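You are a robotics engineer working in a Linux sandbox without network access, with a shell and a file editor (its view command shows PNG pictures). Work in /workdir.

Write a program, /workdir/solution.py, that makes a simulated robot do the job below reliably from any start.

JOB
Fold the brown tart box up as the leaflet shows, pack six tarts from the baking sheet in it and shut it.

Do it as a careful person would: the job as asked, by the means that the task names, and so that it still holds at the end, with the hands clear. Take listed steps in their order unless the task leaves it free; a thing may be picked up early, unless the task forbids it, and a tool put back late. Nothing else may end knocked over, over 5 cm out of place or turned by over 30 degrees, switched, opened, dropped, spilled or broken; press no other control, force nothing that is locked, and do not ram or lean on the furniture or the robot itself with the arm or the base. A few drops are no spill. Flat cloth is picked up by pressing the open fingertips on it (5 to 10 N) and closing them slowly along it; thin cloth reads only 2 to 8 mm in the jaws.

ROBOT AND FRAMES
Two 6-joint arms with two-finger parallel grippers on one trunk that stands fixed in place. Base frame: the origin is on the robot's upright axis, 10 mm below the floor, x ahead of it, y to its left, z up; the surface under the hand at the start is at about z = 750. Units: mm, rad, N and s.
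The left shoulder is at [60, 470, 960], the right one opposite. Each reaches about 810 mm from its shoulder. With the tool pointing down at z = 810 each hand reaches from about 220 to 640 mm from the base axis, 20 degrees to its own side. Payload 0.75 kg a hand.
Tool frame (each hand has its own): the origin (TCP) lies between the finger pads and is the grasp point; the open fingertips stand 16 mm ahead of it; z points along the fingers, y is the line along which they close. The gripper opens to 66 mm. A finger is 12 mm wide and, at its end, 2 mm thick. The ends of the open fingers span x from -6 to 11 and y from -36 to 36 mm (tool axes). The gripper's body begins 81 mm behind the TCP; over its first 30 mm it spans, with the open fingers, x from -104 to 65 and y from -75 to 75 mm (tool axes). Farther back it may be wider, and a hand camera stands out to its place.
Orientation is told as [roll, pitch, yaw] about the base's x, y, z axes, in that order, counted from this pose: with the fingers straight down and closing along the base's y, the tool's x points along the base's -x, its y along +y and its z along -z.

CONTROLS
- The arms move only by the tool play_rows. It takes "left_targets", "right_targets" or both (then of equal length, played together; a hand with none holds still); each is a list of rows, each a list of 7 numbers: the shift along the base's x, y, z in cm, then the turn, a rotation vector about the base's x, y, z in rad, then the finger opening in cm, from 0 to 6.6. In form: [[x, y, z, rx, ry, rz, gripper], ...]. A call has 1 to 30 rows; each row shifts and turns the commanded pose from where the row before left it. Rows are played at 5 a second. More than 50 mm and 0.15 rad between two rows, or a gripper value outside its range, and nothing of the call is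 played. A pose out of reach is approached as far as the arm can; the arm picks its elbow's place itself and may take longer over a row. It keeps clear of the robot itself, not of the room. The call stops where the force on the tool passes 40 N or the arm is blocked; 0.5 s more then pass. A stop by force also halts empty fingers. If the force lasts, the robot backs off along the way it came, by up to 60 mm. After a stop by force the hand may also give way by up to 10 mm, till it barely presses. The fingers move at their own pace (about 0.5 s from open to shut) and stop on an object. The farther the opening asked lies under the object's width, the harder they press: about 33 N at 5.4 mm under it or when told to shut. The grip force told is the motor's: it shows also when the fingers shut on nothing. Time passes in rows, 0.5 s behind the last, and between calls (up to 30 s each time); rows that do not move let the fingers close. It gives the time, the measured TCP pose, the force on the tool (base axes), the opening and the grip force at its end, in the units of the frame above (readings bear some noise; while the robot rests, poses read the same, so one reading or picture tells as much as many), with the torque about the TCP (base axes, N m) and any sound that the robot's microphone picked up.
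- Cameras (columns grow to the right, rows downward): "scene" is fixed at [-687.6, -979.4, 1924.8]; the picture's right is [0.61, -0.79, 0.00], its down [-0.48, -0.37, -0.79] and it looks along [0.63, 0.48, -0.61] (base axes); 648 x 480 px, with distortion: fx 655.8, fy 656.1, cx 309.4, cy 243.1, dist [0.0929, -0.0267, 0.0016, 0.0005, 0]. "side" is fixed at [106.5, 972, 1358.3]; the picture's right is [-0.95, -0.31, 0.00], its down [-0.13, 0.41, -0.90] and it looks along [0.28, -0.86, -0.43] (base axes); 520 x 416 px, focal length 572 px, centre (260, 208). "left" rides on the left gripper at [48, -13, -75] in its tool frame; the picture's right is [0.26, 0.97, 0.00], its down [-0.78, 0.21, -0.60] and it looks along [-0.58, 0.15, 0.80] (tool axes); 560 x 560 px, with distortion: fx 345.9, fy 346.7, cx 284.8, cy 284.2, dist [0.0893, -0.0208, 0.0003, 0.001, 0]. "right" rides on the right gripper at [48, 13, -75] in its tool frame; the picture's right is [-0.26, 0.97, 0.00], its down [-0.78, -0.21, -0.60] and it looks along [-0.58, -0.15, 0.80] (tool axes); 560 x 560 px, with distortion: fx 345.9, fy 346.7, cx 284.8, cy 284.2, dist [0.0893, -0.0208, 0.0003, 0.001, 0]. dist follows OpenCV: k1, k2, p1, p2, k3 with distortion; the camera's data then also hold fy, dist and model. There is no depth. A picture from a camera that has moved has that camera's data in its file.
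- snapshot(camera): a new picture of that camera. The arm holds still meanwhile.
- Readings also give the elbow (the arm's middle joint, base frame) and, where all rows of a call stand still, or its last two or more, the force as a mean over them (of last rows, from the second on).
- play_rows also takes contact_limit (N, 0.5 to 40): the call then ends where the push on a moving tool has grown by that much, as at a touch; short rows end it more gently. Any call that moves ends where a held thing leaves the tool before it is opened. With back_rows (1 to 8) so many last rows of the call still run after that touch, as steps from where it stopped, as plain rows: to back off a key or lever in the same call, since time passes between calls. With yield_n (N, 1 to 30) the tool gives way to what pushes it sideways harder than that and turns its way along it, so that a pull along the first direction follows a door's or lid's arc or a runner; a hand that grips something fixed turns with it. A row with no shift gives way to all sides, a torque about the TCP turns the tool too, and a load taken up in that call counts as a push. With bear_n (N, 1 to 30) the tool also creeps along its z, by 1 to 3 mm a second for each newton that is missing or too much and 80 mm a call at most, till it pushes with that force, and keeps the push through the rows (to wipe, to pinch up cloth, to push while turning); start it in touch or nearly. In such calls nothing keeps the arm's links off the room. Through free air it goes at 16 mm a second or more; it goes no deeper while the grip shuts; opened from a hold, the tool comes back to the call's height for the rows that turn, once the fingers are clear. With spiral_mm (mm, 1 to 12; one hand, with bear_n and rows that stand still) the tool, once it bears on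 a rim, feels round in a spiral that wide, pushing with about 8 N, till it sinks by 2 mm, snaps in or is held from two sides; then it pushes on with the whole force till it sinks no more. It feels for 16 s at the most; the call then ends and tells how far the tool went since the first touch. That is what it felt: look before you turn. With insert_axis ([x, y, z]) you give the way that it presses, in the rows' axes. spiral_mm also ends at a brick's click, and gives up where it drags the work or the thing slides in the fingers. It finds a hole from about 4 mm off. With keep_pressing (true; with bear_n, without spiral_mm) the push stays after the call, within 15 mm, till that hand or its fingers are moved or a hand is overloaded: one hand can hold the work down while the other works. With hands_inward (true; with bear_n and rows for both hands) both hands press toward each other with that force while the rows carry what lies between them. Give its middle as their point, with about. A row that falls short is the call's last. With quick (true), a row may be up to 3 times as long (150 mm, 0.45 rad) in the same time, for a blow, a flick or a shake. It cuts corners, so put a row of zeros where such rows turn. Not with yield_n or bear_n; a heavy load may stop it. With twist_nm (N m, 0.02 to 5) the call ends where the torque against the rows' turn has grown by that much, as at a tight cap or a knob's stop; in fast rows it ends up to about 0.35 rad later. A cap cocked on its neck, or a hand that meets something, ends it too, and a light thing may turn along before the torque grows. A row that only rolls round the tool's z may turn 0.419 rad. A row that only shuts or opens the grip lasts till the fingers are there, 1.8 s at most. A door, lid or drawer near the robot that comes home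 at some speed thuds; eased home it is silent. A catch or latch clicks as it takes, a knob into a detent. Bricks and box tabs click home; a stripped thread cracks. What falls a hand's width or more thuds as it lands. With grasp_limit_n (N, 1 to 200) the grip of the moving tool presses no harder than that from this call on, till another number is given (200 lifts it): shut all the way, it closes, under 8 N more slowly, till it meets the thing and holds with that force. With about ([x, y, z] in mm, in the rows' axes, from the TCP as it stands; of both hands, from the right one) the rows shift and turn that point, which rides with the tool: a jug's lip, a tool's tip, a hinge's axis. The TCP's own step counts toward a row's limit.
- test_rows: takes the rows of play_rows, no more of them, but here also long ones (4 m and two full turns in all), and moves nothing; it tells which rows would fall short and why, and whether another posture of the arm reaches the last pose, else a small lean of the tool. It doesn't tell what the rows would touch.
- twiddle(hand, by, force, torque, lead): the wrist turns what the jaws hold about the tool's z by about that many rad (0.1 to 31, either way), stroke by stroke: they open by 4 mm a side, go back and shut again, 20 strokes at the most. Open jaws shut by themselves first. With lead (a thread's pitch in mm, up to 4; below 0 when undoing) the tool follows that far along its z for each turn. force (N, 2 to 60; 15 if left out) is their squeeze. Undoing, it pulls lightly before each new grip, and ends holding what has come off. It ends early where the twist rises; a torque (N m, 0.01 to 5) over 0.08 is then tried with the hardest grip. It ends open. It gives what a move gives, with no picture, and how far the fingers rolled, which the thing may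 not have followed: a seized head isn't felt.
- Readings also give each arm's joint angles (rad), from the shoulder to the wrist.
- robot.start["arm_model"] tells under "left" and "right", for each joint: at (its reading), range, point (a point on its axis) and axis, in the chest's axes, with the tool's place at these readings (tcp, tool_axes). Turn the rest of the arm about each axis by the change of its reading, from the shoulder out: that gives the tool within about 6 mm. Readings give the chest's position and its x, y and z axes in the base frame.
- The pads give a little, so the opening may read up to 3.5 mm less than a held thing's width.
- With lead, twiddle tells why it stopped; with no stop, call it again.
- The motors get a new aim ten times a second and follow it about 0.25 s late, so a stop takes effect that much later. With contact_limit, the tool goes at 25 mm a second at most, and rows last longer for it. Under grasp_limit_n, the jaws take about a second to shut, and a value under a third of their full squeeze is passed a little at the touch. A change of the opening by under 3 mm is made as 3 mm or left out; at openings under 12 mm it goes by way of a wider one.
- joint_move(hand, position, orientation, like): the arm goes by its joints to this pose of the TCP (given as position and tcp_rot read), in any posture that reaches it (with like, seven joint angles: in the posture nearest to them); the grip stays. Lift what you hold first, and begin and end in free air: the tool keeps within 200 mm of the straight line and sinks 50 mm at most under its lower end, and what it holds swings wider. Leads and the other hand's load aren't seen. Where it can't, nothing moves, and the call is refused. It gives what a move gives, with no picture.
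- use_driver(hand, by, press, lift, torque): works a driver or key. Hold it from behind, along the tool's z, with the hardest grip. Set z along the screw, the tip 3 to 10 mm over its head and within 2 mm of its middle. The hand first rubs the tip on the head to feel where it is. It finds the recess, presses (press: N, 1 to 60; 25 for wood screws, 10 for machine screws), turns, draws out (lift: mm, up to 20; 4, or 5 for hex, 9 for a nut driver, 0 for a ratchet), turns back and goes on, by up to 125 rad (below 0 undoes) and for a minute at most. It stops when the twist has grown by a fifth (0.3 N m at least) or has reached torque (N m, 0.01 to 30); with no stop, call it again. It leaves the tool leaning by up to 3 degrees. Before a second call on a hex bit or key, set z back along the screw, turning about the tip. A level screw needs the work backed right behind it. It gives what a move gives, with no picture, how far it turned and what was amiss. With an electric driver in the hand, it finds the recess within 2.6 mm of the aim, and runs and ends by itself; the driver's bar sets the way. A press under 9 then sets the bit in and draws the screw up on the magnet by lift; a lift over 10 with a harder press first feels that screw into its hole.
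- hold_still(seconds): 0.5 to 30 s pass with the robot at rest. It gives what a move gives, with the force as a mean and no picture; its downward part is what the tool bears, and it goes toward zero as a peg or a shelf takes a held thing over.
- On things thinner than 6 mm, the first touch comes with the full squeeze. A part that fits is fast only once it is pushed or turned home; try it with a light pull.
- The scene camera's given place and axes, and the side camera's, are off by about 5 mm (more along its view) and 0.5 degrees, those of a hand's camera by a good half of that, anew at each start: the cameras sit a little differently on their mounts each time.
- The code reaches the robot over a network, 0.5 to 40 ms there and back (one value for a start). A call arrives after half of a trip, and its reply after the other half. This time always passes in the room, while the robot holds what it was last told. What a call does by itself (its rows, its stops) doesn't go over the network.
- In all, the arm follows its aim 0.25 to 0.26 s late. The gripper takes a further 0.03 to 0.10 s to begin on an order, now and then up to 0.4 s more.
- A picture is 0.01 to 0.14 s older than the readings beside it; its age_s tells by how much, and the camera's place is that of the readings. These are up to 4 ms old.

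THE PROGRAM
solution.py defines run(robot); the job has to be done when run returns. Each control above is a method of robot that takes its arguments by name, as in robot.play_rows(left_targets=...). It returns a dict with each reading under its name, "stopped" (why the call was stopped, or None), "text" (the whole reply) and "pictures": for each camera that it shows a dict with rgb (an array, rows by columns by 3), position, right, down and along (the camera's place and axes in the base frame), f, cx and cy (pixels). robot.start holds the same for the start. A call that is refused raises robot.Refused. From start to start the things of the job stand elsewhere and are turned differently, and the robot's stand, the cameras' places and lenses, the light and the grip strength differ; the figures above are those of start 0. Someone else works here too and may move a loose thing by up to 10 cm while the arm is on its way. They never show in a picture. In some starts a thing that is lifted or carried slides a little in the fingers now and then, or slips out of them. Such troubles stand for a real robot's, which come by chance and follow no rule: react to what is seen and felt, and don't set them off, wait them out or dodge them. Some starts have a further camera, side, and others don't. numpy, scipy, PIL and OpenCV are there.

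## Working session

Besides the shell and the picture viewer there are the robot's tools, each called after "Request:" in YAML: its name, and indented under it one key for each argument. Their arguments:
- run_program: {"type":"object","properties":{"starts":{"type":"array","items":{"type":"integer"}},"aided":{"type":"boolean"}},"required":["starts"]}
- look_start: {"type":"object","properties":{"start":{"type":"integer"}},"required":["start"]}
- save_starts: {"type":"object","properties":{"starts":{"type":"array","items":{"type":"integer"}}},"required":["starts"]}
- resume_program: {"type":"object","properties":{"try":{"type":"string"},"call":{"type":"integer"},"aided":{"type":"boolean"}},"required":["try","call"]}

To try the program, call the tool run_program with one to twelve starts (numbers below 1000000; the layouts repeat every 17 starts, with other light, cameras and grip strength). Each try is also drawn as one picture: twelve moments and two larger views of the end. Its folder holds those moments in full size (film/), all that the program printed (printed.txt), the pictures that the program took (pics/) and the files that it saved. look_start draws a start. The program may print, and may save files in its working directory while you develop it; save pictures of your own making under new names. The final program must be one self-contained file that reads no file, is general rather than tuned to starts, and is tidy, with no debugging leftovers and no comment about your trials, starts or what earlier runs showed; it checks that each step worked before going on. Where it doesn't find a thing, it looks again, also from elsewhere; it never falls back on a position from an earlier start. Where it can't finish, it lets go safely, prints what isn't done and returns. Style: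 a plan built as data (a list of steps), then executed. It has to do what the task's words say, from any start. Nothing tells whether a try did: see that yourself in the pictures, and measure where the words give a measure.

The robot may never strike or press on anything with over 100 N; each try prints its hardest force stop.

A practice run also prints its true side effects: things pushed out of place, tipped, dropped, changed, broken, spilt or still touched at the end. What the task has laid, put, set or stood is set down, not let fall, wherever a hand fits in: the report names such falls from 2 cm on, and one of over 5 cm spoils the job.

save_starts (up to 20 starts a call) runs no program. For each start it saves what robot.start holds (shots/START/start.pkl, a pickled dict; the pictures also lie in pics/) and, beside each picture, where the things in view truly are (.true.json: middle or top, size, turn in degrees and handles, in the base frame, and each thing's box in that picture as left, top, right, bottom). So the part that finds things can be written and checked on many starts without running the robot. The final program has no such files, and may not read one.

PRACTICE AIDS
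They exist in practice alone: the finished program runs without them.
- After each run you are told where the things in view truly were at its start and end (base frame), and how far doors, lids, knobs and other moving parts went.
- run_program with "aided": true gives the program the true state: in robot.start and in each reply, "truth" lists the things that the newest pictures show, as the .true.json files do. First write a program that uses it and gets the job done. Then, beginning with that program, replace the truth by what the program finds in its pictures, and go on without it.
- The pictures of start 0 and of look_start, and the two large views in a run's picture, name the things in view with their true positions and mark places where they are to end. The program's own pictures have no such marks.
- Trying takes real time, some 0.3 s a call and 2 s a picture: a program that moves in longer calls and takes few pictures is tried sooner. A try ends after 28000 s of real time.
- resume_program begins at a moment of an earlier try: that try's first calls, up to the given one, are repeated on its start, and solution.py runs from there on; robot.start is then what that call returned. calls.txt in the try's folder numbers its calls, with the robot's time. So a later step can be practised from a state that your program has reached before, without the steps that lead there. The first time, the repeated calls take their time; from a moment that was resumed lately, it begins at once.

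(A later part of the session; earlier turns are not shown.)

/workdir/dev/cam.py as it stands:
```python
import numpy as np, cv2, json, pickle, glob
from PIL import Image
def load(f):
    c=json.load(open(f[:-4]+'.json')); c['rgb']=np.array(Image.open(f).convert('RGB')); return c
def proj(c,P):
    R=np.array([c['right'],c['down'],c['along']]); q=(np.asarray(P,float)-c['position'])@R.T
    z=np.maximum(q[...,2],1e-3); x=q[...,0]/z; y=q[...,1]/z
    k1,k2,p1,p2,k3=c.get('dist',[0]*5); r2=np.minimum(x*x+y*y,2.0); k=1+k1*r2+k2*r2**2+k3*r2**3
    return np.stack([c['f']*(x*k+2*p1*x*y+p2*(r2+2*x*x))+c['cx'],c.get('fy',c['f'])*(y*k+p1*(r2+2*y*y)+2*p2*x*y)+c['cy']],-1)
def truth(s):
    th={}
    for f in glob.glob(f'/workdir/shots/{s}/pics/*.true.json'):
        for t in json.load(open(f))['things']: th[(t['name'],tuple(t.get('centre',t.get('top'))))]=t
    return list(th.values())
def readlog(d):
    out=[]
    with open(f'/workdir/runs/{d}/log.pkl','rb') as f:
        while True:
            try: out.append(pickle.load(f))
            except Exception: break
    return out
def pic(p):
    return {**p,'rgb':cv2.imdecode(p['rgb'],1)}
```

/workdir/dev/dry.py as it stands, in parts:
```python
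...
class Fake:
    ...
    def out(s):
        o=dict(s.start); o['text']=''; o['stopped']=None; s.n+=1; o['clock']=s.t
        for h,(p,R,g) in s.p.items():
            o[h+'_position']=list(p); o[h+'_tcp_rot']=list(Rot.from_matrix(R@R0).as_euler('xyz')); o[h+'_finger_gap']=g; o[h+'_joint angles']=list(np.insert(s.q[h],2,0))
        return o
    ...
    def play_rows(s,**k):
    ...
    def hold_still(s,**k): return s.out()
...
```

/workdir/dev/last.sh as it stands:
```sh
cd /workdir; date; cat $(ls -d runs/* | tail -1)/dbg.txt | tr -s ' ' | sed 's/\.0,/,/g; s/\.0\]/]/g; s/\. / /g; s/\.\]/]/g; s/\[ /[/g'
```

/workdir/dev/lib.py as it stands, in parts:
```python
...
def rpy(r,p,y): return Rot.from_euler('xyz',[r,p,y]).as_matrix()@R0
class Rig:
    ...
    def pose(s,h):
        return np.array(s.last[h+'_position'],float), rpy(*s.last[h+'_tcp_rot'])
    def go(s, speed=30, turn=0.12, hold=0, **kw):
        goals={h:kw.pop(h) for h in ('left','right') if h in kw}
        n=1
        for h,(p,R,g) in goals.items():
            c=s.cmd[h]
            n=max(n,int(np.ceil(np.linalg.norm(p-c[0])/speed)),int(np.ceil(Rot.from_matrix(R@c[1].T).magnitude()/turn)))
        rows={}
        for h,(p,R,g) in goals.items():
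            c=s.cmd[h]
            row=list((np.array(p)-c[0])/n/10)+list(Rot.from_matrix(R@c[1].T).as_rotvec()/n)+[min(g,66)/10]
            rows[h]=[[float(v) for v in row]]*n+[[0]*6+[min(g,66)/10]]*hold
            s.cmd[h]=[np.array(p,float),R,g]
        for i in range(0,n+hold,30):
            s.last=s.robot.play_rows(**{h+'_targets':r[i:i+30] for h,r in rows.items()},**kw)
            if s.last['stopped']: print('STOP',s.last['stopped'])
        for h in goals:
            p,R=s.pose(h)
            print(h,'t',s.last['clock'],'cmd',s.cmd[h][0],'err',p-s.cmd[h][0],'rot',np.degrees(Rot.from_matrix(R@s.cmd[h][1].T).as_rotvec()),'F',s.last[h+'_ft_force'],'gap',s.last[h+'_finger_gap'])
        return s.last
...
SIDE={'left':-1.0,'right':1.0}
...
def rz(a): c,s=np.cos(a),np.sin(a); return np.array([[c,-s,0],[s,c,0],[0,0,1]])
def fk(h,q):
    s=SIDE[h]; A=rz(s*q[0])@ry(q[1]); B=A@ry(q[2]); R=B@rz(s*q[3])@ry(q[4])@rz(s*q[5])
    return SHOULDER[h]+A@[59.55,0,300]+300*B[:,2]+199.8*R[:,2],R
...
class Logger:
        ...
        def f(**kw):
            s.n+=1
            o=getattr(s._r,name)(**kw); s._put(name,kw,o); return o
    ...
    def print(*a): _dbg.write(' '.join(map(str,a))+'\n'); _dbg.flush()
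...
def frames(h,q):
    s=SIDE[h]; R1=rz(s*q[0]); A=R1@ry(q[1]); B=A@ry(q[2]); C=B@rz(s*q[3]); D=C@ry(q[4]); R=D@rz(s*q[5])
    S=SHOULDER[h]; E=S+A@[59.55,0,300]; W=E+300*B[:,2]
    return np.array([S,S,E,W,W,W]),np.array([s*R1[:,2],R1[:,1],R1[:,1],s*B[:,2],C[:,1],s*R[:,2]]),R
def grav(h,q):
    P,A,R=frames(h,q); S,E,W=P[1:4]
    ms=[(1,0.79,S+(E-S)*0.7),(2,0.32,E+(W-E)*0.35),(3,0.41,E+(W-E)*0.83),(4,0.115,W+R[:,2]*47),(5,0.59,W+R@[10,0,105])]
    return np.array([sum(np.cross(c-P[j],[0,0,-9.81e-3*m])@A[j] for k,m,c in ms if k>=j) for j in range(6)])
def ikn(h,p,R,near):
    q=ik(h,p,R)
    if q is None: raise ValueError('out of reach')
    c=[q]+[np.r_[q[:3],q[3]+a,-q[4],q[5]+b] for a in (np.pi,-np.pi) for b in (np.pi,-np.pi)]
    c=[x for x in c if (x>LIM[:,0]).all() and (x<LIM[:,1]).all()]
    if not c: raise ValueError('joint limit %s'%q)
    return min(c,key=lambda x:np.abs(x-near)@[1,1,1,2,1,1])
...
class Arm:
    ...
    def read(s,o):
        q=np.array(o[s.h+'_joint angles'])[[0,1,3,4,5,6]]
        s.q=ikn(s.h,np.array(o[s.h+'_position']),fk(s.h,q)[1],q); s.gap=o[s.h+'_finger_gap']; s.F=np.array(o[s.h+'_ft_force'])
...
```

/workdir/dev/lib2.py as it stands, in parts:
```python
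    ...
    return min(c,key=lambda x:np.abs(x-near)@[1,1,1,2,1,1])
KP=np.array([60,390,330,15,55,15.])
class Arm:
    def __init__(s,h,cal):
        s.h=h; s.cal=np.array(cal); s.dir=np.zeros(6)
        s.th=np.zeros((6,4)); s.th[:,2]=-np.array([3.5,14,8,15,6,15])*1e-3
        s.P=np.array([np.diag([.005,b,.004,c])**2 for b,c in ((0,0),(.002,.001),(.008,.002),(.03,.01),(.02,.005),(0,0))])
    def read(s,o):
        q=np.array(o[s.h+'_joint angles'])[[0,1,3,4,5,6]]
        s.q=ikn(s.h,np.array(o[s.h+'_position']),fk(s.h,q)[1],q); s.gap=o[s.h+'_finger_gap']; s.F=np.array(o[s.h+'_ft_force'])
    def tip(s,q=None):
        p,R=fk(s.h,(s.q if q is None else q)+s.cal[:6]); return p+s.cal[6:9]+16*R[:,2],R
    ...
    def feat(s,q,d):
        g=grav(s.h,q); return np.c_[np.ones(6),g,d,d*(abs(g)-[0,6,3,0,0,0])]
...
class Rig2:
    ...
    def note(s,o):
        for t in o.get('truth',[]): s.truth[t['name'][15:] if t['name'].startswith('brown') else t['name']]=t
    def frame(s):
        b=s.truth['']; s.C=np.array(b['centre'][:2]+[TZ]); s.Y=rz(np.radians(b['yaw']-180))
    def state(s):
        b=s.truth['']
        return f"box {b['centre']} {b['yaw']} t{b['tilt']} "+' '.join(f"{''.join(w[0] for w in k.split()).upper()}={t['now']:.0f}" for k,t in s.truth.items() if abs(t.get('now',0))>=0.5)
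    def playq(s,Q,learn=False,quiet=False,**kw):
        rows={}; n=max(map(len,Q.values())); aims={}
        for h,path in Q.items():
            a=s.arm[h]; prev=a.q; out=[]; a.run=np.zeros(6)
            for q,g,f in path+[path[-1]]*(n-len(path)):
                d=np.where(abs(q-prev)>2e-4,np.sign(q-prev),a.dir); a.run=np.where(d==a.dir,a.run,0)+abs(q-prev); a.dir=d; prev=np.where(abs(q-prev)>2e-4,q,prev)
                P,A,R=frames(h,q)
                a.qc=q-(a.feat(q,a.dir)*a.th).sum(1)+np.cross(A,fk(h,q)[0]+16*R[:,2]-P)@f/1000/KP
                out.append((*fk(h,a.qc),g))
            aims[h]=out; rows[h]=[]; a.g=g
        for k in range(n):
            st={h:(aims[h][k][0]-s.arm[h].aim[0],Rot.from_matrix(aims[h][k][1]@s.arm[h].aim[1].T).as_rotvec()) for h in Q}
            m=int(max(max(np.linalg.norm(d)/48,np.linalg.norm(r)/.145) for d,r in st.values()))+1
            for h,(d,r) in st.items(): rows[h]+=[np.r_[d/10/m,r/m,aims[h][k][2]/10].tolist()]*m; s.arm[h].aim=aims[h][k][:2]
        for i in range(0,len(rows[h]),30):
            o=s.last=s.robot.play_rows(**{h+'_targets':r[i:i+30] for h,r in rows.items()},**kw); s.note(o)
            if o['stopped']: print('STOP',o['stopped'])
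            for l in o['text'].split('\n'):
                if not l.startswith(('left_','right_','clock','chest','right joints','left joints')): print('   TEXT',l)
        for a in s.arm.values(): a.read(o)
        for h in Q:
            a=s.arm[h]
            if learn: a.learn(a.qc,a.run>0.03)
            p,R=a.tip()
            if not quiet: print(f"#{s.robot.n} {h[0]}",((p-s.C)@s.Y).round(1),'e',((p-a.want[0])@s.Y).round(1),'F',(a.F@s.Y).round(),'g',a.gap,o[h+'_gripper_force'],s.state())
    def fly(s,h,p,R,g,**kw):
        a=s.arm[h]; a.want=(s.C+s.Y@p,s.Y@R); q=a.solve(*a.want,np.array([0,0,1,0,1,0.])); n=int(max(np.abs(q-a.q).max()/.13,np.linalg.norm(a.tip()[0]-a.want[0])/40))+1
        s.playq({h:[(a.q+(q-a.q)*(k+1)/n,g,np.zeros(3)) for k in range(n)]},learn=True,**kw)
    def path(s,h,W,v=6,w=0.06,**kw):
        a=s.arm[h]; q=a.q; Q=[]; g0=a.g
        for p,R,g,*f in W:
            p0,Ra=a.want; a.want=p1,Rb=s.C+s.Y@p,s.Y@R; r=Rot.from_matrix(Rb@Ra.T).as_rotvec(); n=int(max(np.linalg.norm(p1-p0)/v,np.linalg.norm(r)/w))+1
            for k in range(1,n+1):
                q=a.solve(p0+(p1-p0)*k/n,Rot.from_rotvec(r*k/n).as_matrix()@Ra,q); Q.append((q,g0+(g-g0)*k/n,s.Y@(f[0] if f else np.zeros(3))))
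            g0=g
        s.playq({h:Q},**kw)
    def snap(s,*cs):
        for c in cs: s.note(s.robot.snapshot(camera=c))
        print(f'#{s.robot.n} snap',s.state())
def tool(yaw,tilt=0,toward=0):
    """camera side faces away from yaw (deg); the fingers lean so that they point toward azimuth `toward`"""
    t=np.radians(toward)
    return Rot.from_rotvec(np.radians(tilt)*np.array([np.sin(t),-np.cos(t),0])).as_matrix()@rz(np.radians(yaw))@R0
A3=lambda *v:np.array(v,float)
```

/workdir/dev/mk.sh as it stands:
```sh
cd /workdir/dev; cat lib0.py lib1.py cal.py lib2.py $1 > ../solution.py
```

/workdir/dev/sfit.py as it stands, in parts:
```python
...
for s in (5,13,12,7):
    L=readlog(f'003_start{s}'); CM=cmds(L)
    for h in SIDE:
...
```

```bash
cd /workdir; python3 -c "import matplotlib; print(matplotlib.__version__)"; cat > dev/plot.py <<'E'
import numpy as np, cv2
COL=[(200,0,0),(0,140,0),(0,0,220),(200,120,0),(150,0,150),(0,150,150)]
def plot(series,title='',w=450,h=300,line=True):
    im=np.full((h,w,3),255,np.uint8); X=np.concatenate([np.asarray(s[0],float) for s in series]); Y=np.concatenate([np.asarray(s[1],float) for s in series])
    def rng(v):
        a,b=v.min(),v.max(); m=(b-a)*.05+1e-6; a-=m; b+=m; st=10**np.floor(np.log10((b-a)/3)); st*=[k for k in (1,2,5,10) if (b-a)/st/k<9][0]
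        return a,b,np.arange(np.ceil(a/st),b/st)*st
    xa,xb,xt=rng(X); ya,yb,yt=rng(Y); f=lambda x,y:(int(40+(x-xa)/(xb-xa)*(w-45)),int(h-20-(y-ya)/(yb-ya)*(h-38)))
    for t in xt: cv2.line(im,f(t,ya),f(t,yb),(225,)*3); cv2.putText(im,'%g'%round(t,6),(f(t,ya)[0]-10,h-5),0,.4,(0,0,0))
    for t in yt: cv2.line(im,f(xa,t),f(xb,t),(225,)*3); cv2.putText(im,'%g'%round(t,6),(0,f(xa,t)[1]+4),0,.4,(0,0,0))
    for s,c in zip(series,COL*9):
        P=[f(x,y) for x,y in zip(*s)]
        if line: cv2.polylines(im,[np.array(P)],False,c[::-1],1,cv2.LINE_AA)
        for p in P: cv2.circle(im,p,2,c[::-1],-1)
    cv2.putText(im,title,(45,13),0,.45,(0,0,0)); return im
def grid(ims,cols,f='/tmp/p.png'):
    ims=ims+[ims[0]*0+255]*(-len(ims)%cols); cv2.imwrite(f,np.vstack([np.hstack(ims[i:i+cols]) for i in range(0,len(ims),cols)]))
E
cd dev; cat lib0.py lib1.py cal.py lib2.py > lib.py; python3 - <<'E'
from lib import *; from plot import *; import glob
D=pickle.load(open(sorted(glob.glob('../runs/*'))[-1]+'/D.pkl','rb')); ims=[]
for tag in dict.fromkeys(d[0] for d in D):
    S=[d for d in D if d[0]==tag]; j=tag[1]; x=np.array([d[1][j] for d in S]); x0=x[0]; x=(x-x0)*1000
    ims.append(plot([(x,[(d[2][j]-x0)*1000 for d in S])],f'{tag} q vs cmd')); Rz=rz(S[0][2][0]); ims.append(plot([(x,[(d[3]@Rz)[k] for d in S]) for k in range(3)],'F r,t,z'))
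    P,A,R=frames('right',S[0][2]); print(tag,(P-P[0])[2:4]@Rz,[round(d[5],1) for d in S][:14] if tag==('touch',1) else '')
grid(ims,4)
E
```

```text
('air', 0) [[169.24  -0.   254.77]
 [405.95  -0.    70.46]] 
('air', 1) [[169.09   0.   254.86]
 [405.17   0.    69.75]] 
('air', 2) [[163.26  -0.   258.64]
 [402.78   0.    78.  ]] 
('air', 4) [[164.57  -0.   257.8 ]
 [404.25  -0.    77.37]] 
('touch', 1) [[206.89   0.   225.26]
 [404.47   0.    -0.48]] [np.float64(1.7), np.float64(-1.4), np.float64(-2.0), np.float64(-2.0), np.float64(-2.1), np.float64(-2.2), np.float64(-2.2), np.float64(-2.2), np.float64(-2.3), np.float64(-2.4), np.float64(-2.3), np.float64(-2.4), np.float64(-2.4), np.float64(-2.4)]
('touch', 0) [[209.95  -0.   222.41]
 [406.1    0.    -4.58]] 
('touch', 2) [[210.13   0.   222.24]
 [406.69   0.    -4.4 ]] 
('touch', 4) [[210.32  -0.   222.06]
 [406.86  -0.    -4.59]] Traceback (most recent call last):
  File "<string>", line 1, in <module>
    import matplotlib; print(matplotlib.__version__)
    ^^^^^^^^^^^^^^^^^
ModuleNotFoundError: No module named 'matplotlib'
```

View /tmp/p.png

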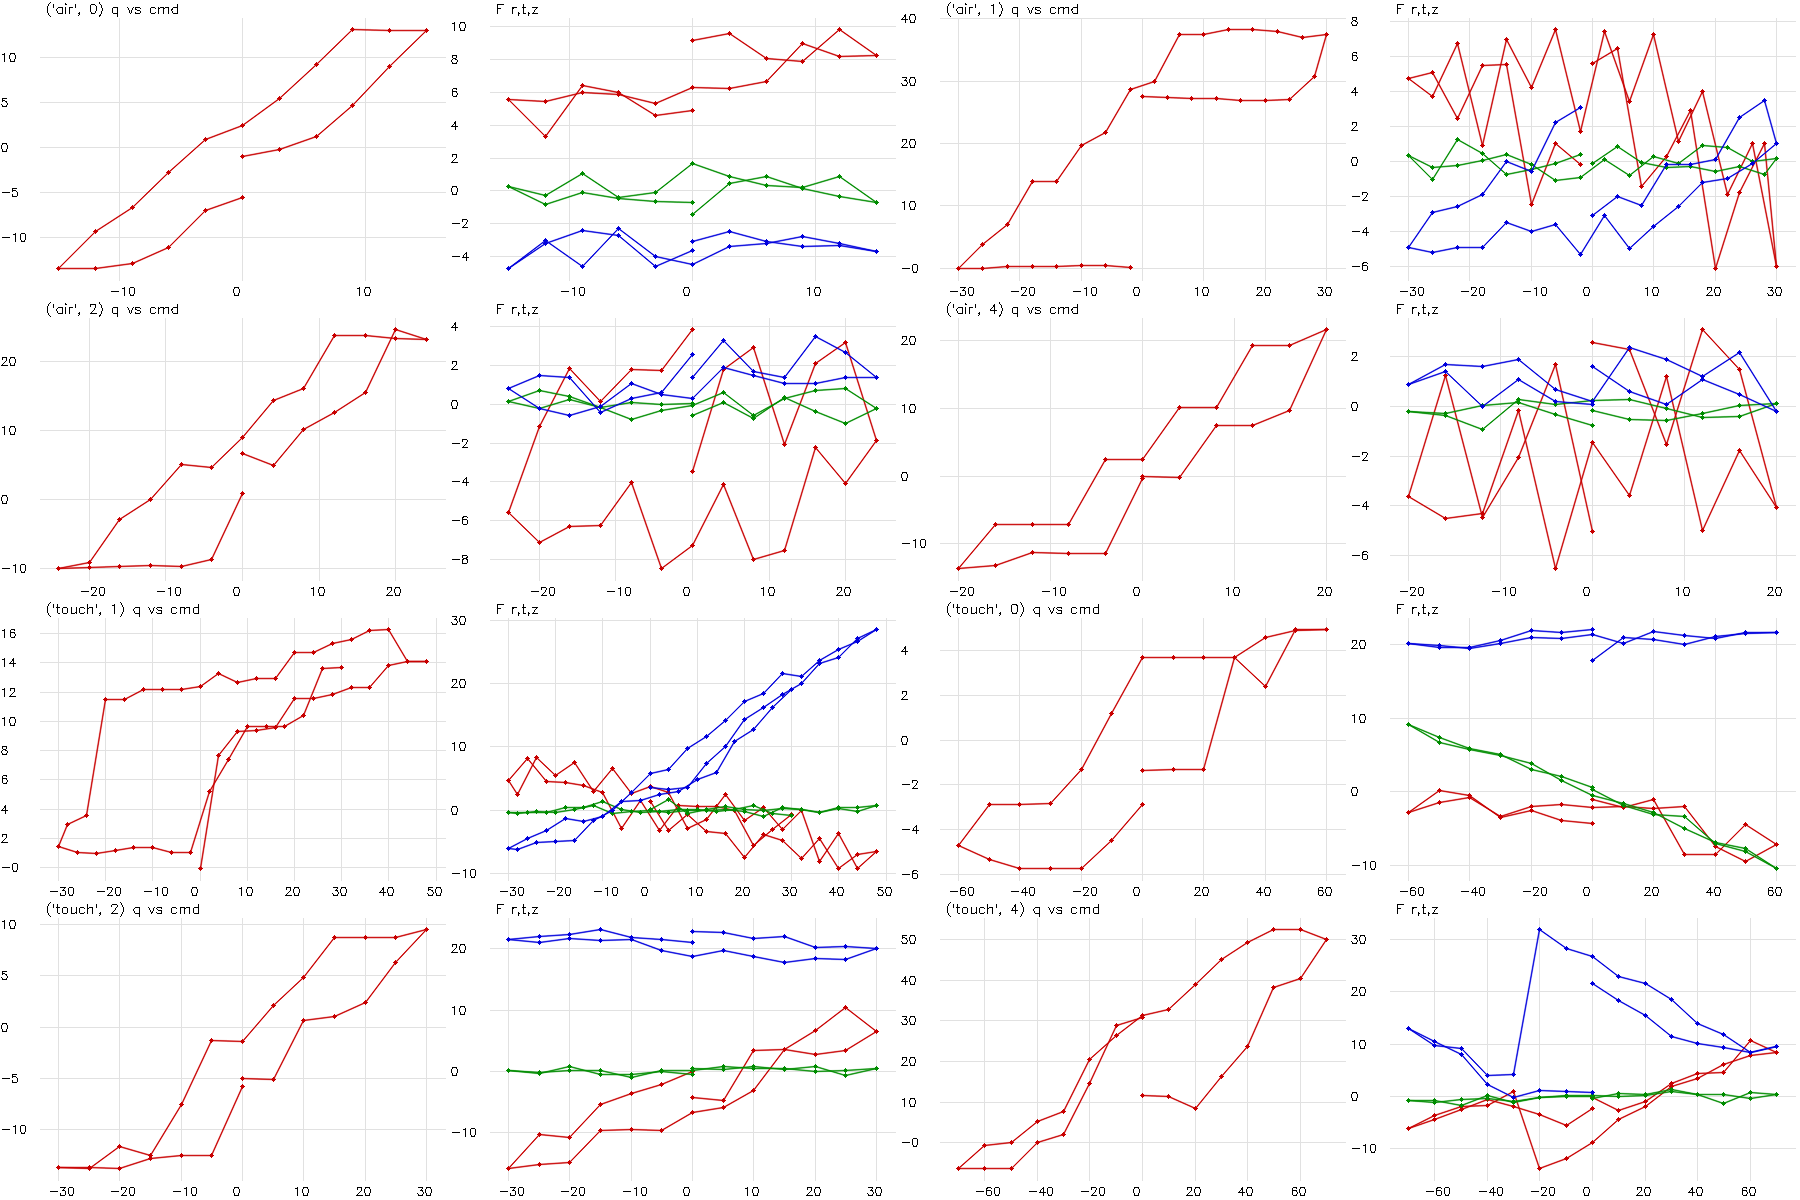

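```bash
cd /workdir/dev; cat > sfit2.py <<'E'
from lib import *; from cam import readlog; from scipy.optimize import least_squares
for s in (5,13,12,7):
    L=readlog(f'003_start{s}')
    for h in SIDE:
        o=L[0][2]; c=[np.array(o[h+'_position']),rpy(*o[h+'_tcp_rot'])]; q=np.array(o[h+'_joint angles'])[[0,1,3,4,5,6]]; QC=[];obs=[]
        for n,kw,o in L:
            for r in kw.get(h+'_targets',[]):
                c=[c[0]+10*np.array(r[:3]),Rot.from_rotvec(r[3:6]).as_matrix()@c[1]]; q=ikn(h,*c,q); QC.append(q)
            if h+'_targets' in kw: obs.append((len(QC)-1,np.array(o[h+'_joint angles'])[[0,1,3,4,5,6]]))
        QC=np.array(QC); G=np.array([grav(h,q) for q in QC]); I=[i for i,_ in obs]; Q=np.array([q for _,q in obs]); out=[]
        for j in (0,1,2,3,4,5):
            def f(x):
                m=QC[:,j]*1000+x[0]+x[1]*G[:,j]; b=abs(x[2]+x[3]*abs(G[:,j])); v=m[0]; V=[]
                for mm,bb in zip(m,b): v=min(max(v,mm-bb),mm+bb); V.append(v)
                return np.r_[np.array(V)[I]-Q[:,j]*1000,x*.03]
            r=least_squares(f,[0,0,5,1],loss='soft_l1',f_scale=2); out.append(f'{r.x.round(1)} {np.median(abs(r.fun)):.1f}'.replace('  ',' '))
        print(s,h[0],' | '.join(out))
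E
python3 sfit2.py | tr -s ' '
```

```text
5 l [ 0.2 0. -1.4 0. ] 2.0 | [ 5.5 0.1 -12.6 3.5] 1.0 | [-13.5 7.2 35.2 -8.8] 4.0 | [-8. 31. 6. -6.4] 5.4 | [ 0.5 36.2 1.3 -5.1] 3.8 | [ 1.4 -610.5 3.2 -149.6] 4.5
5 r [-1.1 -0. -0. 1. ] 7.7 | [-40. 5.2 16.2 -0.2] 5.4 | [ 64.9 -18.9 42.5 -10.6] 7.1 | [ 4.7 61. 15.8 -47.9] 13.3 | [ 9.6 29.5 1.7 -3.6] 12.4 | [ 1.9 -0. -0. 1.1] 15.3
13 l [ 5.5 -0. 0.1 0. ] 1.9 | [ 14.8 -0.2 -12.1 2.9] 3.5 | [136.3 -40. 18.9 -2.8] 7.3 | [-17.5 21.2 -1.6 -13.9] 3.5 | [ -0.5 101.1 2.1 15. ] 4.7 | [ 13.7 19.5 0.9 -15.9] 7.0
13 r [-7.6 0. 1.3 0. ] 3.8 | [-14.5 2.2 0.1 1.8] 4.4 | [22.7 -6.4 15.9 -1.7] 7.6 | [ 8.7 32.9 -1.7 27.2] 2.7 | [ 9.8 5.7 7. -14. ] 6.7 | [-4.8 -0.3 -0. 0.8] 12.3
12 l [-2.4 0. 0.8 0. ] 4.2 | [ 4.3 2.1 -3.7 2.5] 3.7 | [ 66. -22.7 41.9 -10.6] 5.8 | [-7.2 36.5 -0.6 18.1] 5.0 | [11.1 61.3 0. -2.3] 8.3 | [ 2.3 -2.8 0.6 95.7] 6.3
12 r [ 2.2 0. -0. 1. ] 7.0 | [-26.1 3.2 11.6 0.6] 8.0 | [165.2 -54.9 7.4 3.2] 8.8 | [ 9.5 52.1 -4.9 41.4] 12.8 | [10. 15.4 2.7 42.6] 8.3 | [ 4.4 -0.1 -0. 1. ] 8.4
7 l [0.3 0. 1.3 0. ] 2.4 | [-46.6 8.2 47.1 -3.8] 3.2 | [ 29.1 -14.7 3. 0.1] 6.7 | [ 5.1 66.9 -5.2 46.5] 11.5 | [11.9 62.6 0.7 -3.1] 8.4 | [ 6.8 0.2 -0. 1. ] 13.0
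7 r [-1.4 0. -0.2 0. ] 5.1 | [-2.6 -0.4 20.4 -2.5] 7.0 | [ 44. -19.3 34.3 -9.6] 4.0 | [10.6 32.4 -0.5 21.3] 9.1 | [ 19.1 24.8 7.9 -20.8] 5.5 | [-2.3 -0.1 -0. 1. ] 10.1
```

```bash
cd /workdir; python3 - <<'E'
s=open('/workdir/dev/lib2.py').read()
s=s.replace("""                a.qc=q-(a.feat(q,a.dir)*a.th).sum(1)+np.cross(A,fk(h,q)[0]+16*R[:,2]-P)@f/1000/KP
""","""                tq=np.cross(A,fk(h,q)[0]+16*R[:,2]+R@a.lever-P)@f/1000; gr=grav(h,q); sc=np.ones(6); sc[1:3]=.3+.7*abs(1-tq/(gr+1e-9))[1:3]
                a.qc=q-(a.feat(q,a.dir*sc)*a.th).sum(1)+tq/KP+a.trim
""").replace("s.dir=np.zeros(6)","s.dir=np.zeros(6); s.lever=np.zeros(3); s.trim=np.zeros(6)").replace("KP=np.array([60,390,330,15,55,15.])","KP=np.array([65,330,300,15,55,15.])")
open('/workdir/dev/lib2.py','w').write(s)
E
cat > dev/e10.py <<'E'
KEY=398; TZ=740.3
Z=A3(0,0,1)
def pinch(r,h,crease,az,L,yaw,angles,inside=8,press=20,lim=12):
    r.frame(); a=r.arm[h]
    u=A3(np.cos(np.radians(az)),np.sin(np.radians(az)),0); A=A3(*crease,2)-inside*u; sg=np.sign(tool(yaw)[:,1]@u)
    def at(t,g,dz=0,f=0):
        R=tool(yaw,t,az); return (A+R[:,1]*sg*g/2+Z*dz,R,g,-Z*f)
    def show(tag):
        p,R=a.tip(); p=(p-r.C)@r.Y; y=sg*R[:,1]@r.Y; tA,tB=p-y*a.gap/2-A3(*crease,0),p+y*a.gap/2-A3(*crease,0); v=np.cross(Z,u)
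        print(f"#{r.robot.n} {tag} A {tA@u:.1f} {tA@v:.1f} {tA[2]:.1f} B {tB@u:.1f} {tB@v:.1f} {tB[2]:.1f} tilt {np.degrees(np.arcsin(y[2])):.1f} F",(a.F@r.Y).round(),a.gap,r.last[h+'_gripper_force'],r.state())
    G=min(66,L+inside+5); a.lever=A3(0,-sg*G/2,0)
    r.fly(h,*at(-3,G,70)[:3],quiet=True); r.path(h,[at(-3,G,8)],quiet=True); r.path(h,[at(-3,G,0),at(-3,G,0,press/2),at(-3,G,0,press)],v=3,quiet=True); show('down')
    def grip(g,**kw):
        o=r.last=r.robot.play_rows(**{h+'_targets':[[0]*6+[g/10]]*3},**kw); r.note(o); a.read(o); a.g=g; show('grip')
    grip(0,grasp_limit_n=lim)
    A=A+u*(G-a.gap)/2; G=a.gap
    for t in angles:
        p,R,g,f=at(t,G,0,press); r.path(h,[(p,R,a.g,f)],quiet=True); show(t)
        if a.gap<G-15: break
    r.snap(h,'scene')
    grip(66,grasp_limit_n=200)
    r.note(r.robot.hold_still(seconds=5)); print(r.state())
    p,R,g,f=at(t,66,5); r.path(h,[(p,R,g),(p-50*R[:,2],R,g),(p-50*R[:,2]+[0,0,50],R,g)],v=12)
def run(robot):
    robot=Logger(robot); r=Rig2(robot); r.frame()
    for p,y,t in (([0,-100,200],0,10),([60,-250,120],30,30),([-50,0,220],-20,0),([-100,-250,250],10,20)):
        r.fly('right',A3(*p),tool(y,t,90),66,quiet=True)
    pinch(r,'right',(106.4,-20),0,51.2,90,(3,8,15,25,35,45,55),press=22,lim=14)
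    pinch(r,'right',(102,-225),0,43,90,(3,8,15,25,35,45),lim=10)
    pinch(r,'right',(0,-285.6),-90,42.4,0,(3,8,15,25,35),lim=12)
E
sh dev/mk.sh e10.py; python3 dev/dry.py 5
```

```text
ok 51 calls 69 s
```

Request:
run_program:
  starts: [5]
  aided: true

```text
start 5: the program ran to its end; ended at 93 s after 40 calls; force stops 0; side effects: none; picture: runs/014_start5/film.png
truly, at the start (base frame, mm): brown tart box middle [398.0, -130.0, 742.0], turned -178.0 degrees; tart middle [463.0, 313.0, 754.0], turned 78.0 degrees; brown tart box inside top [398.0, -132.0, 743.0], turned -178.0 degrees; tart middle [568.0, 272.0, 754.0], turned 41.0 degrees; tart middle [594.0, 202.0, 754.0], turned -33.0 degrees; tart middle [543.0, 341.0, 754.0], turned 115.0 degrees; tart middle [515.0, 173.0, 754.0], turned -70.0 degrees; tart middle [489.0, 243.0, 754.0], turned 4.0 degrees; brown tart box front wall middle [395.0, -23.0, 742.0], turned to -0.0 degrees (shut 90.0, open 0.0); brown tart box wall top middle [394.0, 6.0, 742.0], turned to -0.0 degrees (shut 90.0, open 0.0); brown tart box inner wall middle [393.0, 34.0, 742.0], turned to -0.0 degrees (shut 90.0, open 0.0); brown tart box right front ear middle [263.0, -27.0, 742.0], turned to -0.0 degrees (shut 90.0, open 0.0); brown tart box right side middle [266.0, -134.0, 742.0], turned to 0.0 degrees (shut 90.0, open 0.0); baking sheet middle [529.0, 257.0, 745.0], turned 20.0 degrees; brown tart box left front ear middle [527.0, -19.0, 742.0], turned to -0.0 degrees (shut 90.0, open 0.0); brown tart box left side middle [530.0, -126.0, 742.0], turned to 0.0 degrees (shut 90.0, open 0.0)
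truly, at the end (base frame, mm): brown tart box middle [398.0, -123.0, 742.0], turned -179.0 degrees; tart middle [463.0, 313.0, 754.0], turned 78.0 degrees; brown tart box inside top [399.0, -125.0, 743.0], turned -179.0 degrees; tart middle [568.0, 272.0, 754.0], turned 41.0 degrees; tart middle [594.0, 202.0, 754.0], turned -33.0 degrees; tart middle [543.0, 341.0, 754.0], turned 115.0 degrees; tart middle [515.0, 173.0, 754.0], turned -70.0 degrees; tart middle [489.0, 243.0, 754.0], turned 4.0 degrees; brown tart box lid flap middle [401.0, -430.0, 742.0], turned to 0.1 degrees (shut 90.0, open 0.0); brown tart box lid middle [400.0, -332.0, 742.0], turned to 0.0 degrees (shut 90.0, open 0.0); brown tart box left lid wing middle [522.0, -334.0, 744.0], turned to 6.5 degrees (shut 90.0, open 0.0); brown tart box right lid wing middle [279.0, -336.0, 742.0], turned to 0.0 degrees (shut 90.0, open 0.0); brown tart box back wall middle [399.0, -230.0, 742.0], turned to -0.0 degrees (shut 90.0, open 0.0); brown tart box left back ear middle [531.0, -228.0, 742.0], turned to 0.0 degrees (shut 90.0, open 0.0); brown tart box right back ear middle [267.0, -231.0, 742.0], turned to 0.0 degrees (shut 90.0, open 0.0); baking sheet middle [529.0, 257.0, 745.0], turned 20.0 degrees
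truly, parts that move: brown tart box front wall turns from 90 (shut) to 0 (open) degrees: -0 at the start, -0 to -0 on the way, 0 at the end; brown tart box wall top turns from 90 (shut) to 0 (open) degrees: -0 at the start, -0 to -0 on the way, -0 at the end; brown tart box inner wall turns from 90 (shut) to 0 (open) degrees: -0 at the start, -0 to -0 on the way, -0 at the end; brown tart box right front ear turns from 90 (shut) to 0 (open) degrees: -0 at the start, -0 to -0 on the way, -0 at the end; brown tart box right side turns from 90 (shut) to 0 (open) degrees: 0 at the start, 0 to 0 on the way, 0 at the end; brown tart box left front ear turns from 90 (shut) to 0 (open) degrees: -0 at the start, -0 to -0 on the way, 0 at the end; brown tart box left side turns from 90 (shut) to 0 (open) degrees: 0 at the start, 0 to 0.9 on the way, 0.9 at the end; brown tart box back wall turns from 90 (shut) to 0 (open) degrees: -0 at the start, -0 to -0 on the way, -0 at the end
```

```bash
cd /workdir; sh dev/last.sh | cut -c1-200
```

```text
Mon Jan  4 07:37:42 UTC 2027
#9 down A -4.1 -0.4 2.0 B 61.7 1.1 0.7 tilt -1.1 F [6 5 21] 65.9 0.2 box [398, -130, 742] -178.0 t0 
#10 grip A -1.0 -0.2 1.8 B 54.0 2.0 0.5 tilt -1.4 F [1 1 22] 55.0 12.9 box [401, -130, 742] -178.0 t0 
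#11 3 A 2.9 -0.1 1.8 B 40.6 0.9 4.2 tilt 3.7 F [1 3 18] 37.8 2.1 box [405, -130, 742] -178.0 t0 LS=1
#13 snap box [405, -130, 742] -178.0 t0 LS=1
#14 grip A -4.7 -3.3 1.9 B 60.4 -2.7 7.1 tilt 4.6 F [6 4 13] 65.3 0.1 box [398, -133, 742] -178.0 t0 LS=1
box [398, -133, 742] -178.0 t0 LS=1
#16 r [134.3 -20.2 108.4] e [1 -0.2 -0.3] F [1 1 -6] g 65.7 0.0 box [398, -133, 742] -178.0 t0 LS=1
#19 down A -5.8 -2.0 1.0 B 50.6 -1.8 -1.4 tilt -2.5 F [0 2 17] 56.5 2.7 box [398, -133, 742] -178.0 t0 LS=1
#20 grip A -3.6 -2.3 0.9 B 44.5 -1.9 -1.3 tilt -2.5 F [-1 0 22] 48.1 9.5 box [400, -133, 742] -178.0 t0 LS=1
#21 3 A -3.9 -2.2 1.2 B 44.0 -1.8 4.0 tilt 3.3 F [9 2 13] 47.9 8.3 box [400, -133, 742] -178.0 t0 LS=1 LLW=7
#22 8 A -3.8 -2.1 1.5 B 43.2 -1.7 8.4 tilt 8.4 F [8 2 12] 47.5 9.4 box [400, -133, 742] -178.0 t0 LS=1 LLW=13
#23 15 A -4.0 -2.2 1.7 B 41.4 -1.8 13.9 tilt 15.0 F [11 3 10] 47.0 7.5 box [400, -133, 742] -178.0 t0 LS=1 LLW=20
#24 25 A -2.4 -1.8 2.3 B 20.8 -2.1 12.5 tilt 23.8 F [1 0 6] 25.4 0.0 box [401, -133, 742] -178.0 t0 LS=1 LLW=6
#26 snap box [401, -133, 742] -178.0 t0 LS=1 LLW=6
#27 grip A -12.7 -1.5 2.2 B 46.3 -2.0 29.7 tilt 25.0 F [2 0 7] 65.1 0.1 box [396, -131, 742] -179.0 t0 LS=1 LLW=6
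box [396, -131, 742] -179.0 t0 LS=1 LLW=6
#29 r [107.9 -225.3 118 ] e [1.2 -0.3 1.7] F [-0 -0 -7] g 65.9 0.1 box [397, -131, 742] -179.0 t0 LS=1 LLW=6
#32 down A -6.8 -0.2 0.9 B 48.3 0.3 -1.6 tilt -2.6 F [5 2 16] 55.2 0.8 box [397, -131, 742] -179.0 t0 LS=1 LLW=6
#33 grip A -6.3 -0.4 0.8 B 42.7 0.5 -1.2 tilt -2.4 F [2 2 17] 49.1 10.2 box [396, -132, 742] -179.0 t0 LS=1 LLW=6
#34 3 A 2.5 -1.6 1.7 B 39.4 -0.9 4.1 tilt 3.7 F [2 0 1] 37.0 0.0 box [396, -134, 742] -179.0 t0 LS=1 LLW=6 LF=1
#35 8 A 11.6 -3.0 1.4 B 24.9 -2.8 3.4 tilt 8.4 F [1 2 6] 13.4 0.8 box [396, -138, 742] -179.0 t0 LS=1 LLW=6
#37 snap box [396, -138, 742] -179.0 t0 LS=1 LLW=6
#38 grip A -5.3 -0.7 1.0 B 59.1 -0.7 10.9 tilt 8.7 F [-2 -5 8] 65.1 0.0 box [398, -124, 742] -179.0 t0 LS=1 LLW=6
box [398, -124, 742] -179.0 t0 LS=1 LLW=6
#40 r [1.3 -306.1 113.6] e [1.3 0.3 2.5] F [1 -0 -6] g 65.9 0.1 box [398, -123, 742] -179.0 t0 LS=1 LLW=6
```

```bash
cd /workdir; python3 - <<'E'
s=open('/workdir/dev/lib2.py').read()
old=s[s.index("                d=np.where(abs(q-prev)"):s.index("                out.append((*fk(h,a.qc),g))")]
s=s.replace(old,"""                dq=q-prev; prev=q; a.run=np.where(dq*a.dir>=0,a.run,0)+abs(dq); a.dir=np.clip(a.dir+dq/.002,-1,1)
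                P,A,R=frames(h,q)
                tq=np.cross(A,fk(h,q)[0]+16*R[:,2]+R@a.lever-P)@f/1000; d=a.dir.copy()
                if f[2]<-3: d[1]=.6+.4*d[1]
                a.qc=q-(a.feat(q,d)*a.th).sum(1)+tq/KP+a.trim; a.qw=q
""").replace("prev=a.q;","prev=getattr(a,'qw',a.q);")
open('/workdir/dev/lib2.py','w').write(s)
E
cat > dev/e11.py <<'E'
KEY=398; TZ=739.0
Z=A3(0,0,1)
class Pinch:
    def __init__(s,r,h,crease,az,L,yaw,inside=8,press=20):
        r.frame(); s.__dict__.update(locals()); s.a=r.arm[h]
        s.u=A3(np.cos(np.radians(az)),np.sin(np.radians(az)),0); s.A=A3(*crease,2.7)-inside*s.u; s.sg=np.sign(tool(yaw)[:,1]@s.u)
    def at(s,t,g,dz=0,f=0,gc=None,side=0):
        R=tool(s.yaw,t,s.az); return (s.A+R[:,1]*s.sg*g/2+Z*(dz+2*np.sin(np.radians(max(t,0)))),R,g if gc is None else gc,-Z*f-s.u*side)
    def show(s,tag):
        r,a,u=s.r,s.a,s.u
        p,R=a.tip(); p=(p-r.C)@r.Y; y=s.sg*R[:,1]@r.Y; tA,tB=p-y*a.gap/2-A3(*s.crease,0),p+y*a.gap/2-A3(*s.crease,0); v=np.cross(Z,u)
        print(f"#{r.robot.n} {tag} A {tA@u:.1f} {tA@v:.1f} {tA[2]:.1f} B {tB@u:.1f} {tB@v:.1f} {tB[2]:.1f} tilt {np.degrees(np.arcsin(y[2])):.1f} F",(a.F@r.Y).round(),a.gap,r.last[s.h+'_gripper_force'],r.state())
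    def grip(s,g,**kw):
        r=s.r; o=r.last=r.robot.play_rows(**{s.h+'_targets':[[0]*6+[g/10]]*2},**kw); r.note(o); s.a.read(o); s.a.g=g; s.show('grip')
    def go(s,*W,**kw): s.r.path(s.h,W,quiet=True,**kw)
def fold(r,h,crease,az,L,yaw,overs,lim=13,press=20):
    k=Pinch(r,h,crease,az,L,yaw); a=k.a; G=min(66,L+13); at=k.at; a.lever=0*Z
    r.fly(h,*at(-3,G,70)[:3],quiet=True); k.go(at(-3,G,8)); k.go(at(-3,G,0),at(-3,G,0,press/2),at(-3,G,0,press),v=3); k.show('down')
    for stage in ((4,12,18),(10,25,40)):
        k.grip(L-3,grasp_limit_n=lim); g=a.gap; A0=k.A; k.A=A0+k.u*(G-g)/2; a.lever=A3(0,-k.sg*g/2,0)
        for t in stage:
            k.go(at(t,g,0,press,a.g,3)); k.show(t)
        k.grip(G,grasp_limit_n=200); k.A=A0; a.lever=0*Z
        k.go(at(-3,G,0,press)); k.show('back')
    k.A=A3(*crease,2.7)-3*k.u
    for g in (35,20,3):
        k.go(at(-3,g,0,press),v=2); k.show(g)
    for t in overs:
        k.grip(0); k.go(at(t,3,0,8,0)); k.show(t); k.go(at(t,0,8,0,20),at(0,0,8,0,50)); k.show('free'); k.go(at(0,3,0,8,3))
    k.go(at(0,0,8,0,40),at(0,0,90,0,40),v=12); r.note(r.robot.hold_still(seconds=10)); r.snap(h)
def run(robot):
    robot=Logger(robot); r=Rig2(robot); r.frame()
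    for p,y,t in (([0,-100,200],0,10),([60,-250,120],30,30),([-50,0,220],-20,0),([-100,-250,250],10,20)):
        r.fly('right',A3(*p),tool(y,t,90),66,quiet=True)
    fold(r,'right',(106.4,-20),0,51.2,90,(10,25))
    fold(r,'right',(102,-225),0,43,90,(25,45))
    fold(r,'right',(0,-285.6),-90,42.4,0,(30,),lim=15)
E
sh dev/mk.sh e11.py; python3 dev/dry.py 5
```

```text
ok 89 calls 131 s
```

Request:
run_program:
  starts: [5]
  aided: true

```text
start 5: the program ran to its end; ended at 203 s after 89 calls; force stops 1, the hardest at 48 N; side effects: none; picture: runs/015_start5/film.png
truly, at the start (base frame, mm): brown tart box middle [398.0, -130.0, 742.0], turned -178.0 degrees; tart middle [463.0, 313.0, 754.0], turned 78.0 degrees; brown tart box inside top [398.0, -132.0, 743.0], turned -178.0 degrees; tart middle [568.0, 272.0, 754.0], turned 41.0 degrees; tart middle [594.0, 202.0, 754.0], turned -33.0 degrees; tart middle [543.0, 341.0, 754.0], turned 115.0 degrees; tart middle [515.0, 173.0, 754.0], turned -70.0 degrees; tart middle [489.0, 243.0, 754.0], turned 4.0 degrees; brown tart box front wall middle [395.0, -23.0, 742.0], turned to -0.0 degrees (shut 90.0, open 0.0); brown tart box wall top middle [394.0, 6.0, 742.0], turned to -0.0 degrees (shut 90.0, open 0.0); brown tart box inner wall middle [393.0, 34.0, 742.0], turned to -0.0 degrees (shut 90.0, open 0.0); brown tart box right front ear middle [263.0, -27.0, 742.0], turned to -0.0 degrees (shut 90.0, open 0.0); brown tart box right side middle [266.0, -134.0, 742.0], turned to 0.0 degrees (shut 90.0, open 0.0); baking sheet middle [529.0, 257.0, 745.0], turned 20.0 degrees; brown tart box left front ear middle [527.0, -19.0, 742.0], turned to -0.0 degrees (shut 90.0, open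 0.0); brown tart box left side middle [530.0, -126.0, 742.0], turned to 0.0 degrees (shut 90.0, open 0.0)
truly, at the end (base frame, mm): brown tart box middle [328.0, -121.0, 742.0], turned 173.0 degrees; tart middle [463.0, 313.0, 754.0], turned 78.0 degrees; brown tart box inside top [328.0, -123.0, 743.0], turned 173.0 degrees; tart middle [568.0, 272.0, 754.0], turned 41.0 degrees; tart middle [594.0, 202.0, 754.0], turned -33.0 degrees; tart middle [543.0, 341.0, 754.0], turned 115.0 degrees; tart middle [515.0, 173.0, 754.0], turned -70.0 degrees; tart middle [489.0, 243.0, 754.0], turned 4.0 degrees; brown tart box lid flap middle [293.0, -426.0, 742.0], turned to 0.4 degrees (shut 90.0, open 0.0); brown tart box lid middle [304.0, -329.0, 742.0], turned to 0.0 degrees (shut 90.0, open 0.0); brown tart box left lid wing middle [424.0, -346.0, 745.0], turned to 9.3 degrees (shut 90.0, open 0.0); brown tart box right lid wing middle [183.0, -319.0, 742.0], turned to 0.1 degrees (shut 90.0, open 0.0); brown tart box back wall middle [316.0, -228.0, 742.0], turned to 0.0 degrees (shut 90.0, open 0.0); brown tart box left back ear middle [446.0, -242.0, 750.0], turned to -0.0 degrees (shut 90.0, open 0.0); brown tart box right back ear middle [185.0, -212.0, 742.0], turned to 0.0 degrees (shut 90.0, open 0.0); baking sheet middle [529.0, 257.0, 745.0], turned 20.0 degrees
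truly, parts that move: brown tart box front wall turns from 90 (shut) to 0 (open) degrees: -0 at the start, -0 to 0.2 on the way, 0 at the end; brown tart box wall top turns from 90 (shut) to 0 (open) degrees: -0 at the start, -0 to -0 on the way, -0 at the end; brown tart box inner wall turns from 90 (shut) to 0 (open) degrees: -0 at the start, -0 to -0 on the way, -0 at the end; brown tart box right front ear turns from 90 (shut) to 0 (open) degrees: -0 at the start, -0 to -0 on the way, -0 at the end; brown tart box right side turns from 90 (shut) to 0 (open) degrees: 0 at the start, 0 to 0 on the way, 0 at the end; brown tart box left front ear turns from 90 (shut) to 0 (open) degrees: -0 at the start, -0 to -0 on the way, -0 at the end; brown tart box left side turns from 90 (shut) to 0 (open) degrees: 0 at the start, 0 to 52.1 on the way, 18.9 at the end; brown tart box back wall turns from 90 (shut) to 0 (open) degrees: -0 at the start, -0.1 to -0 on the way, 0 at the end
```

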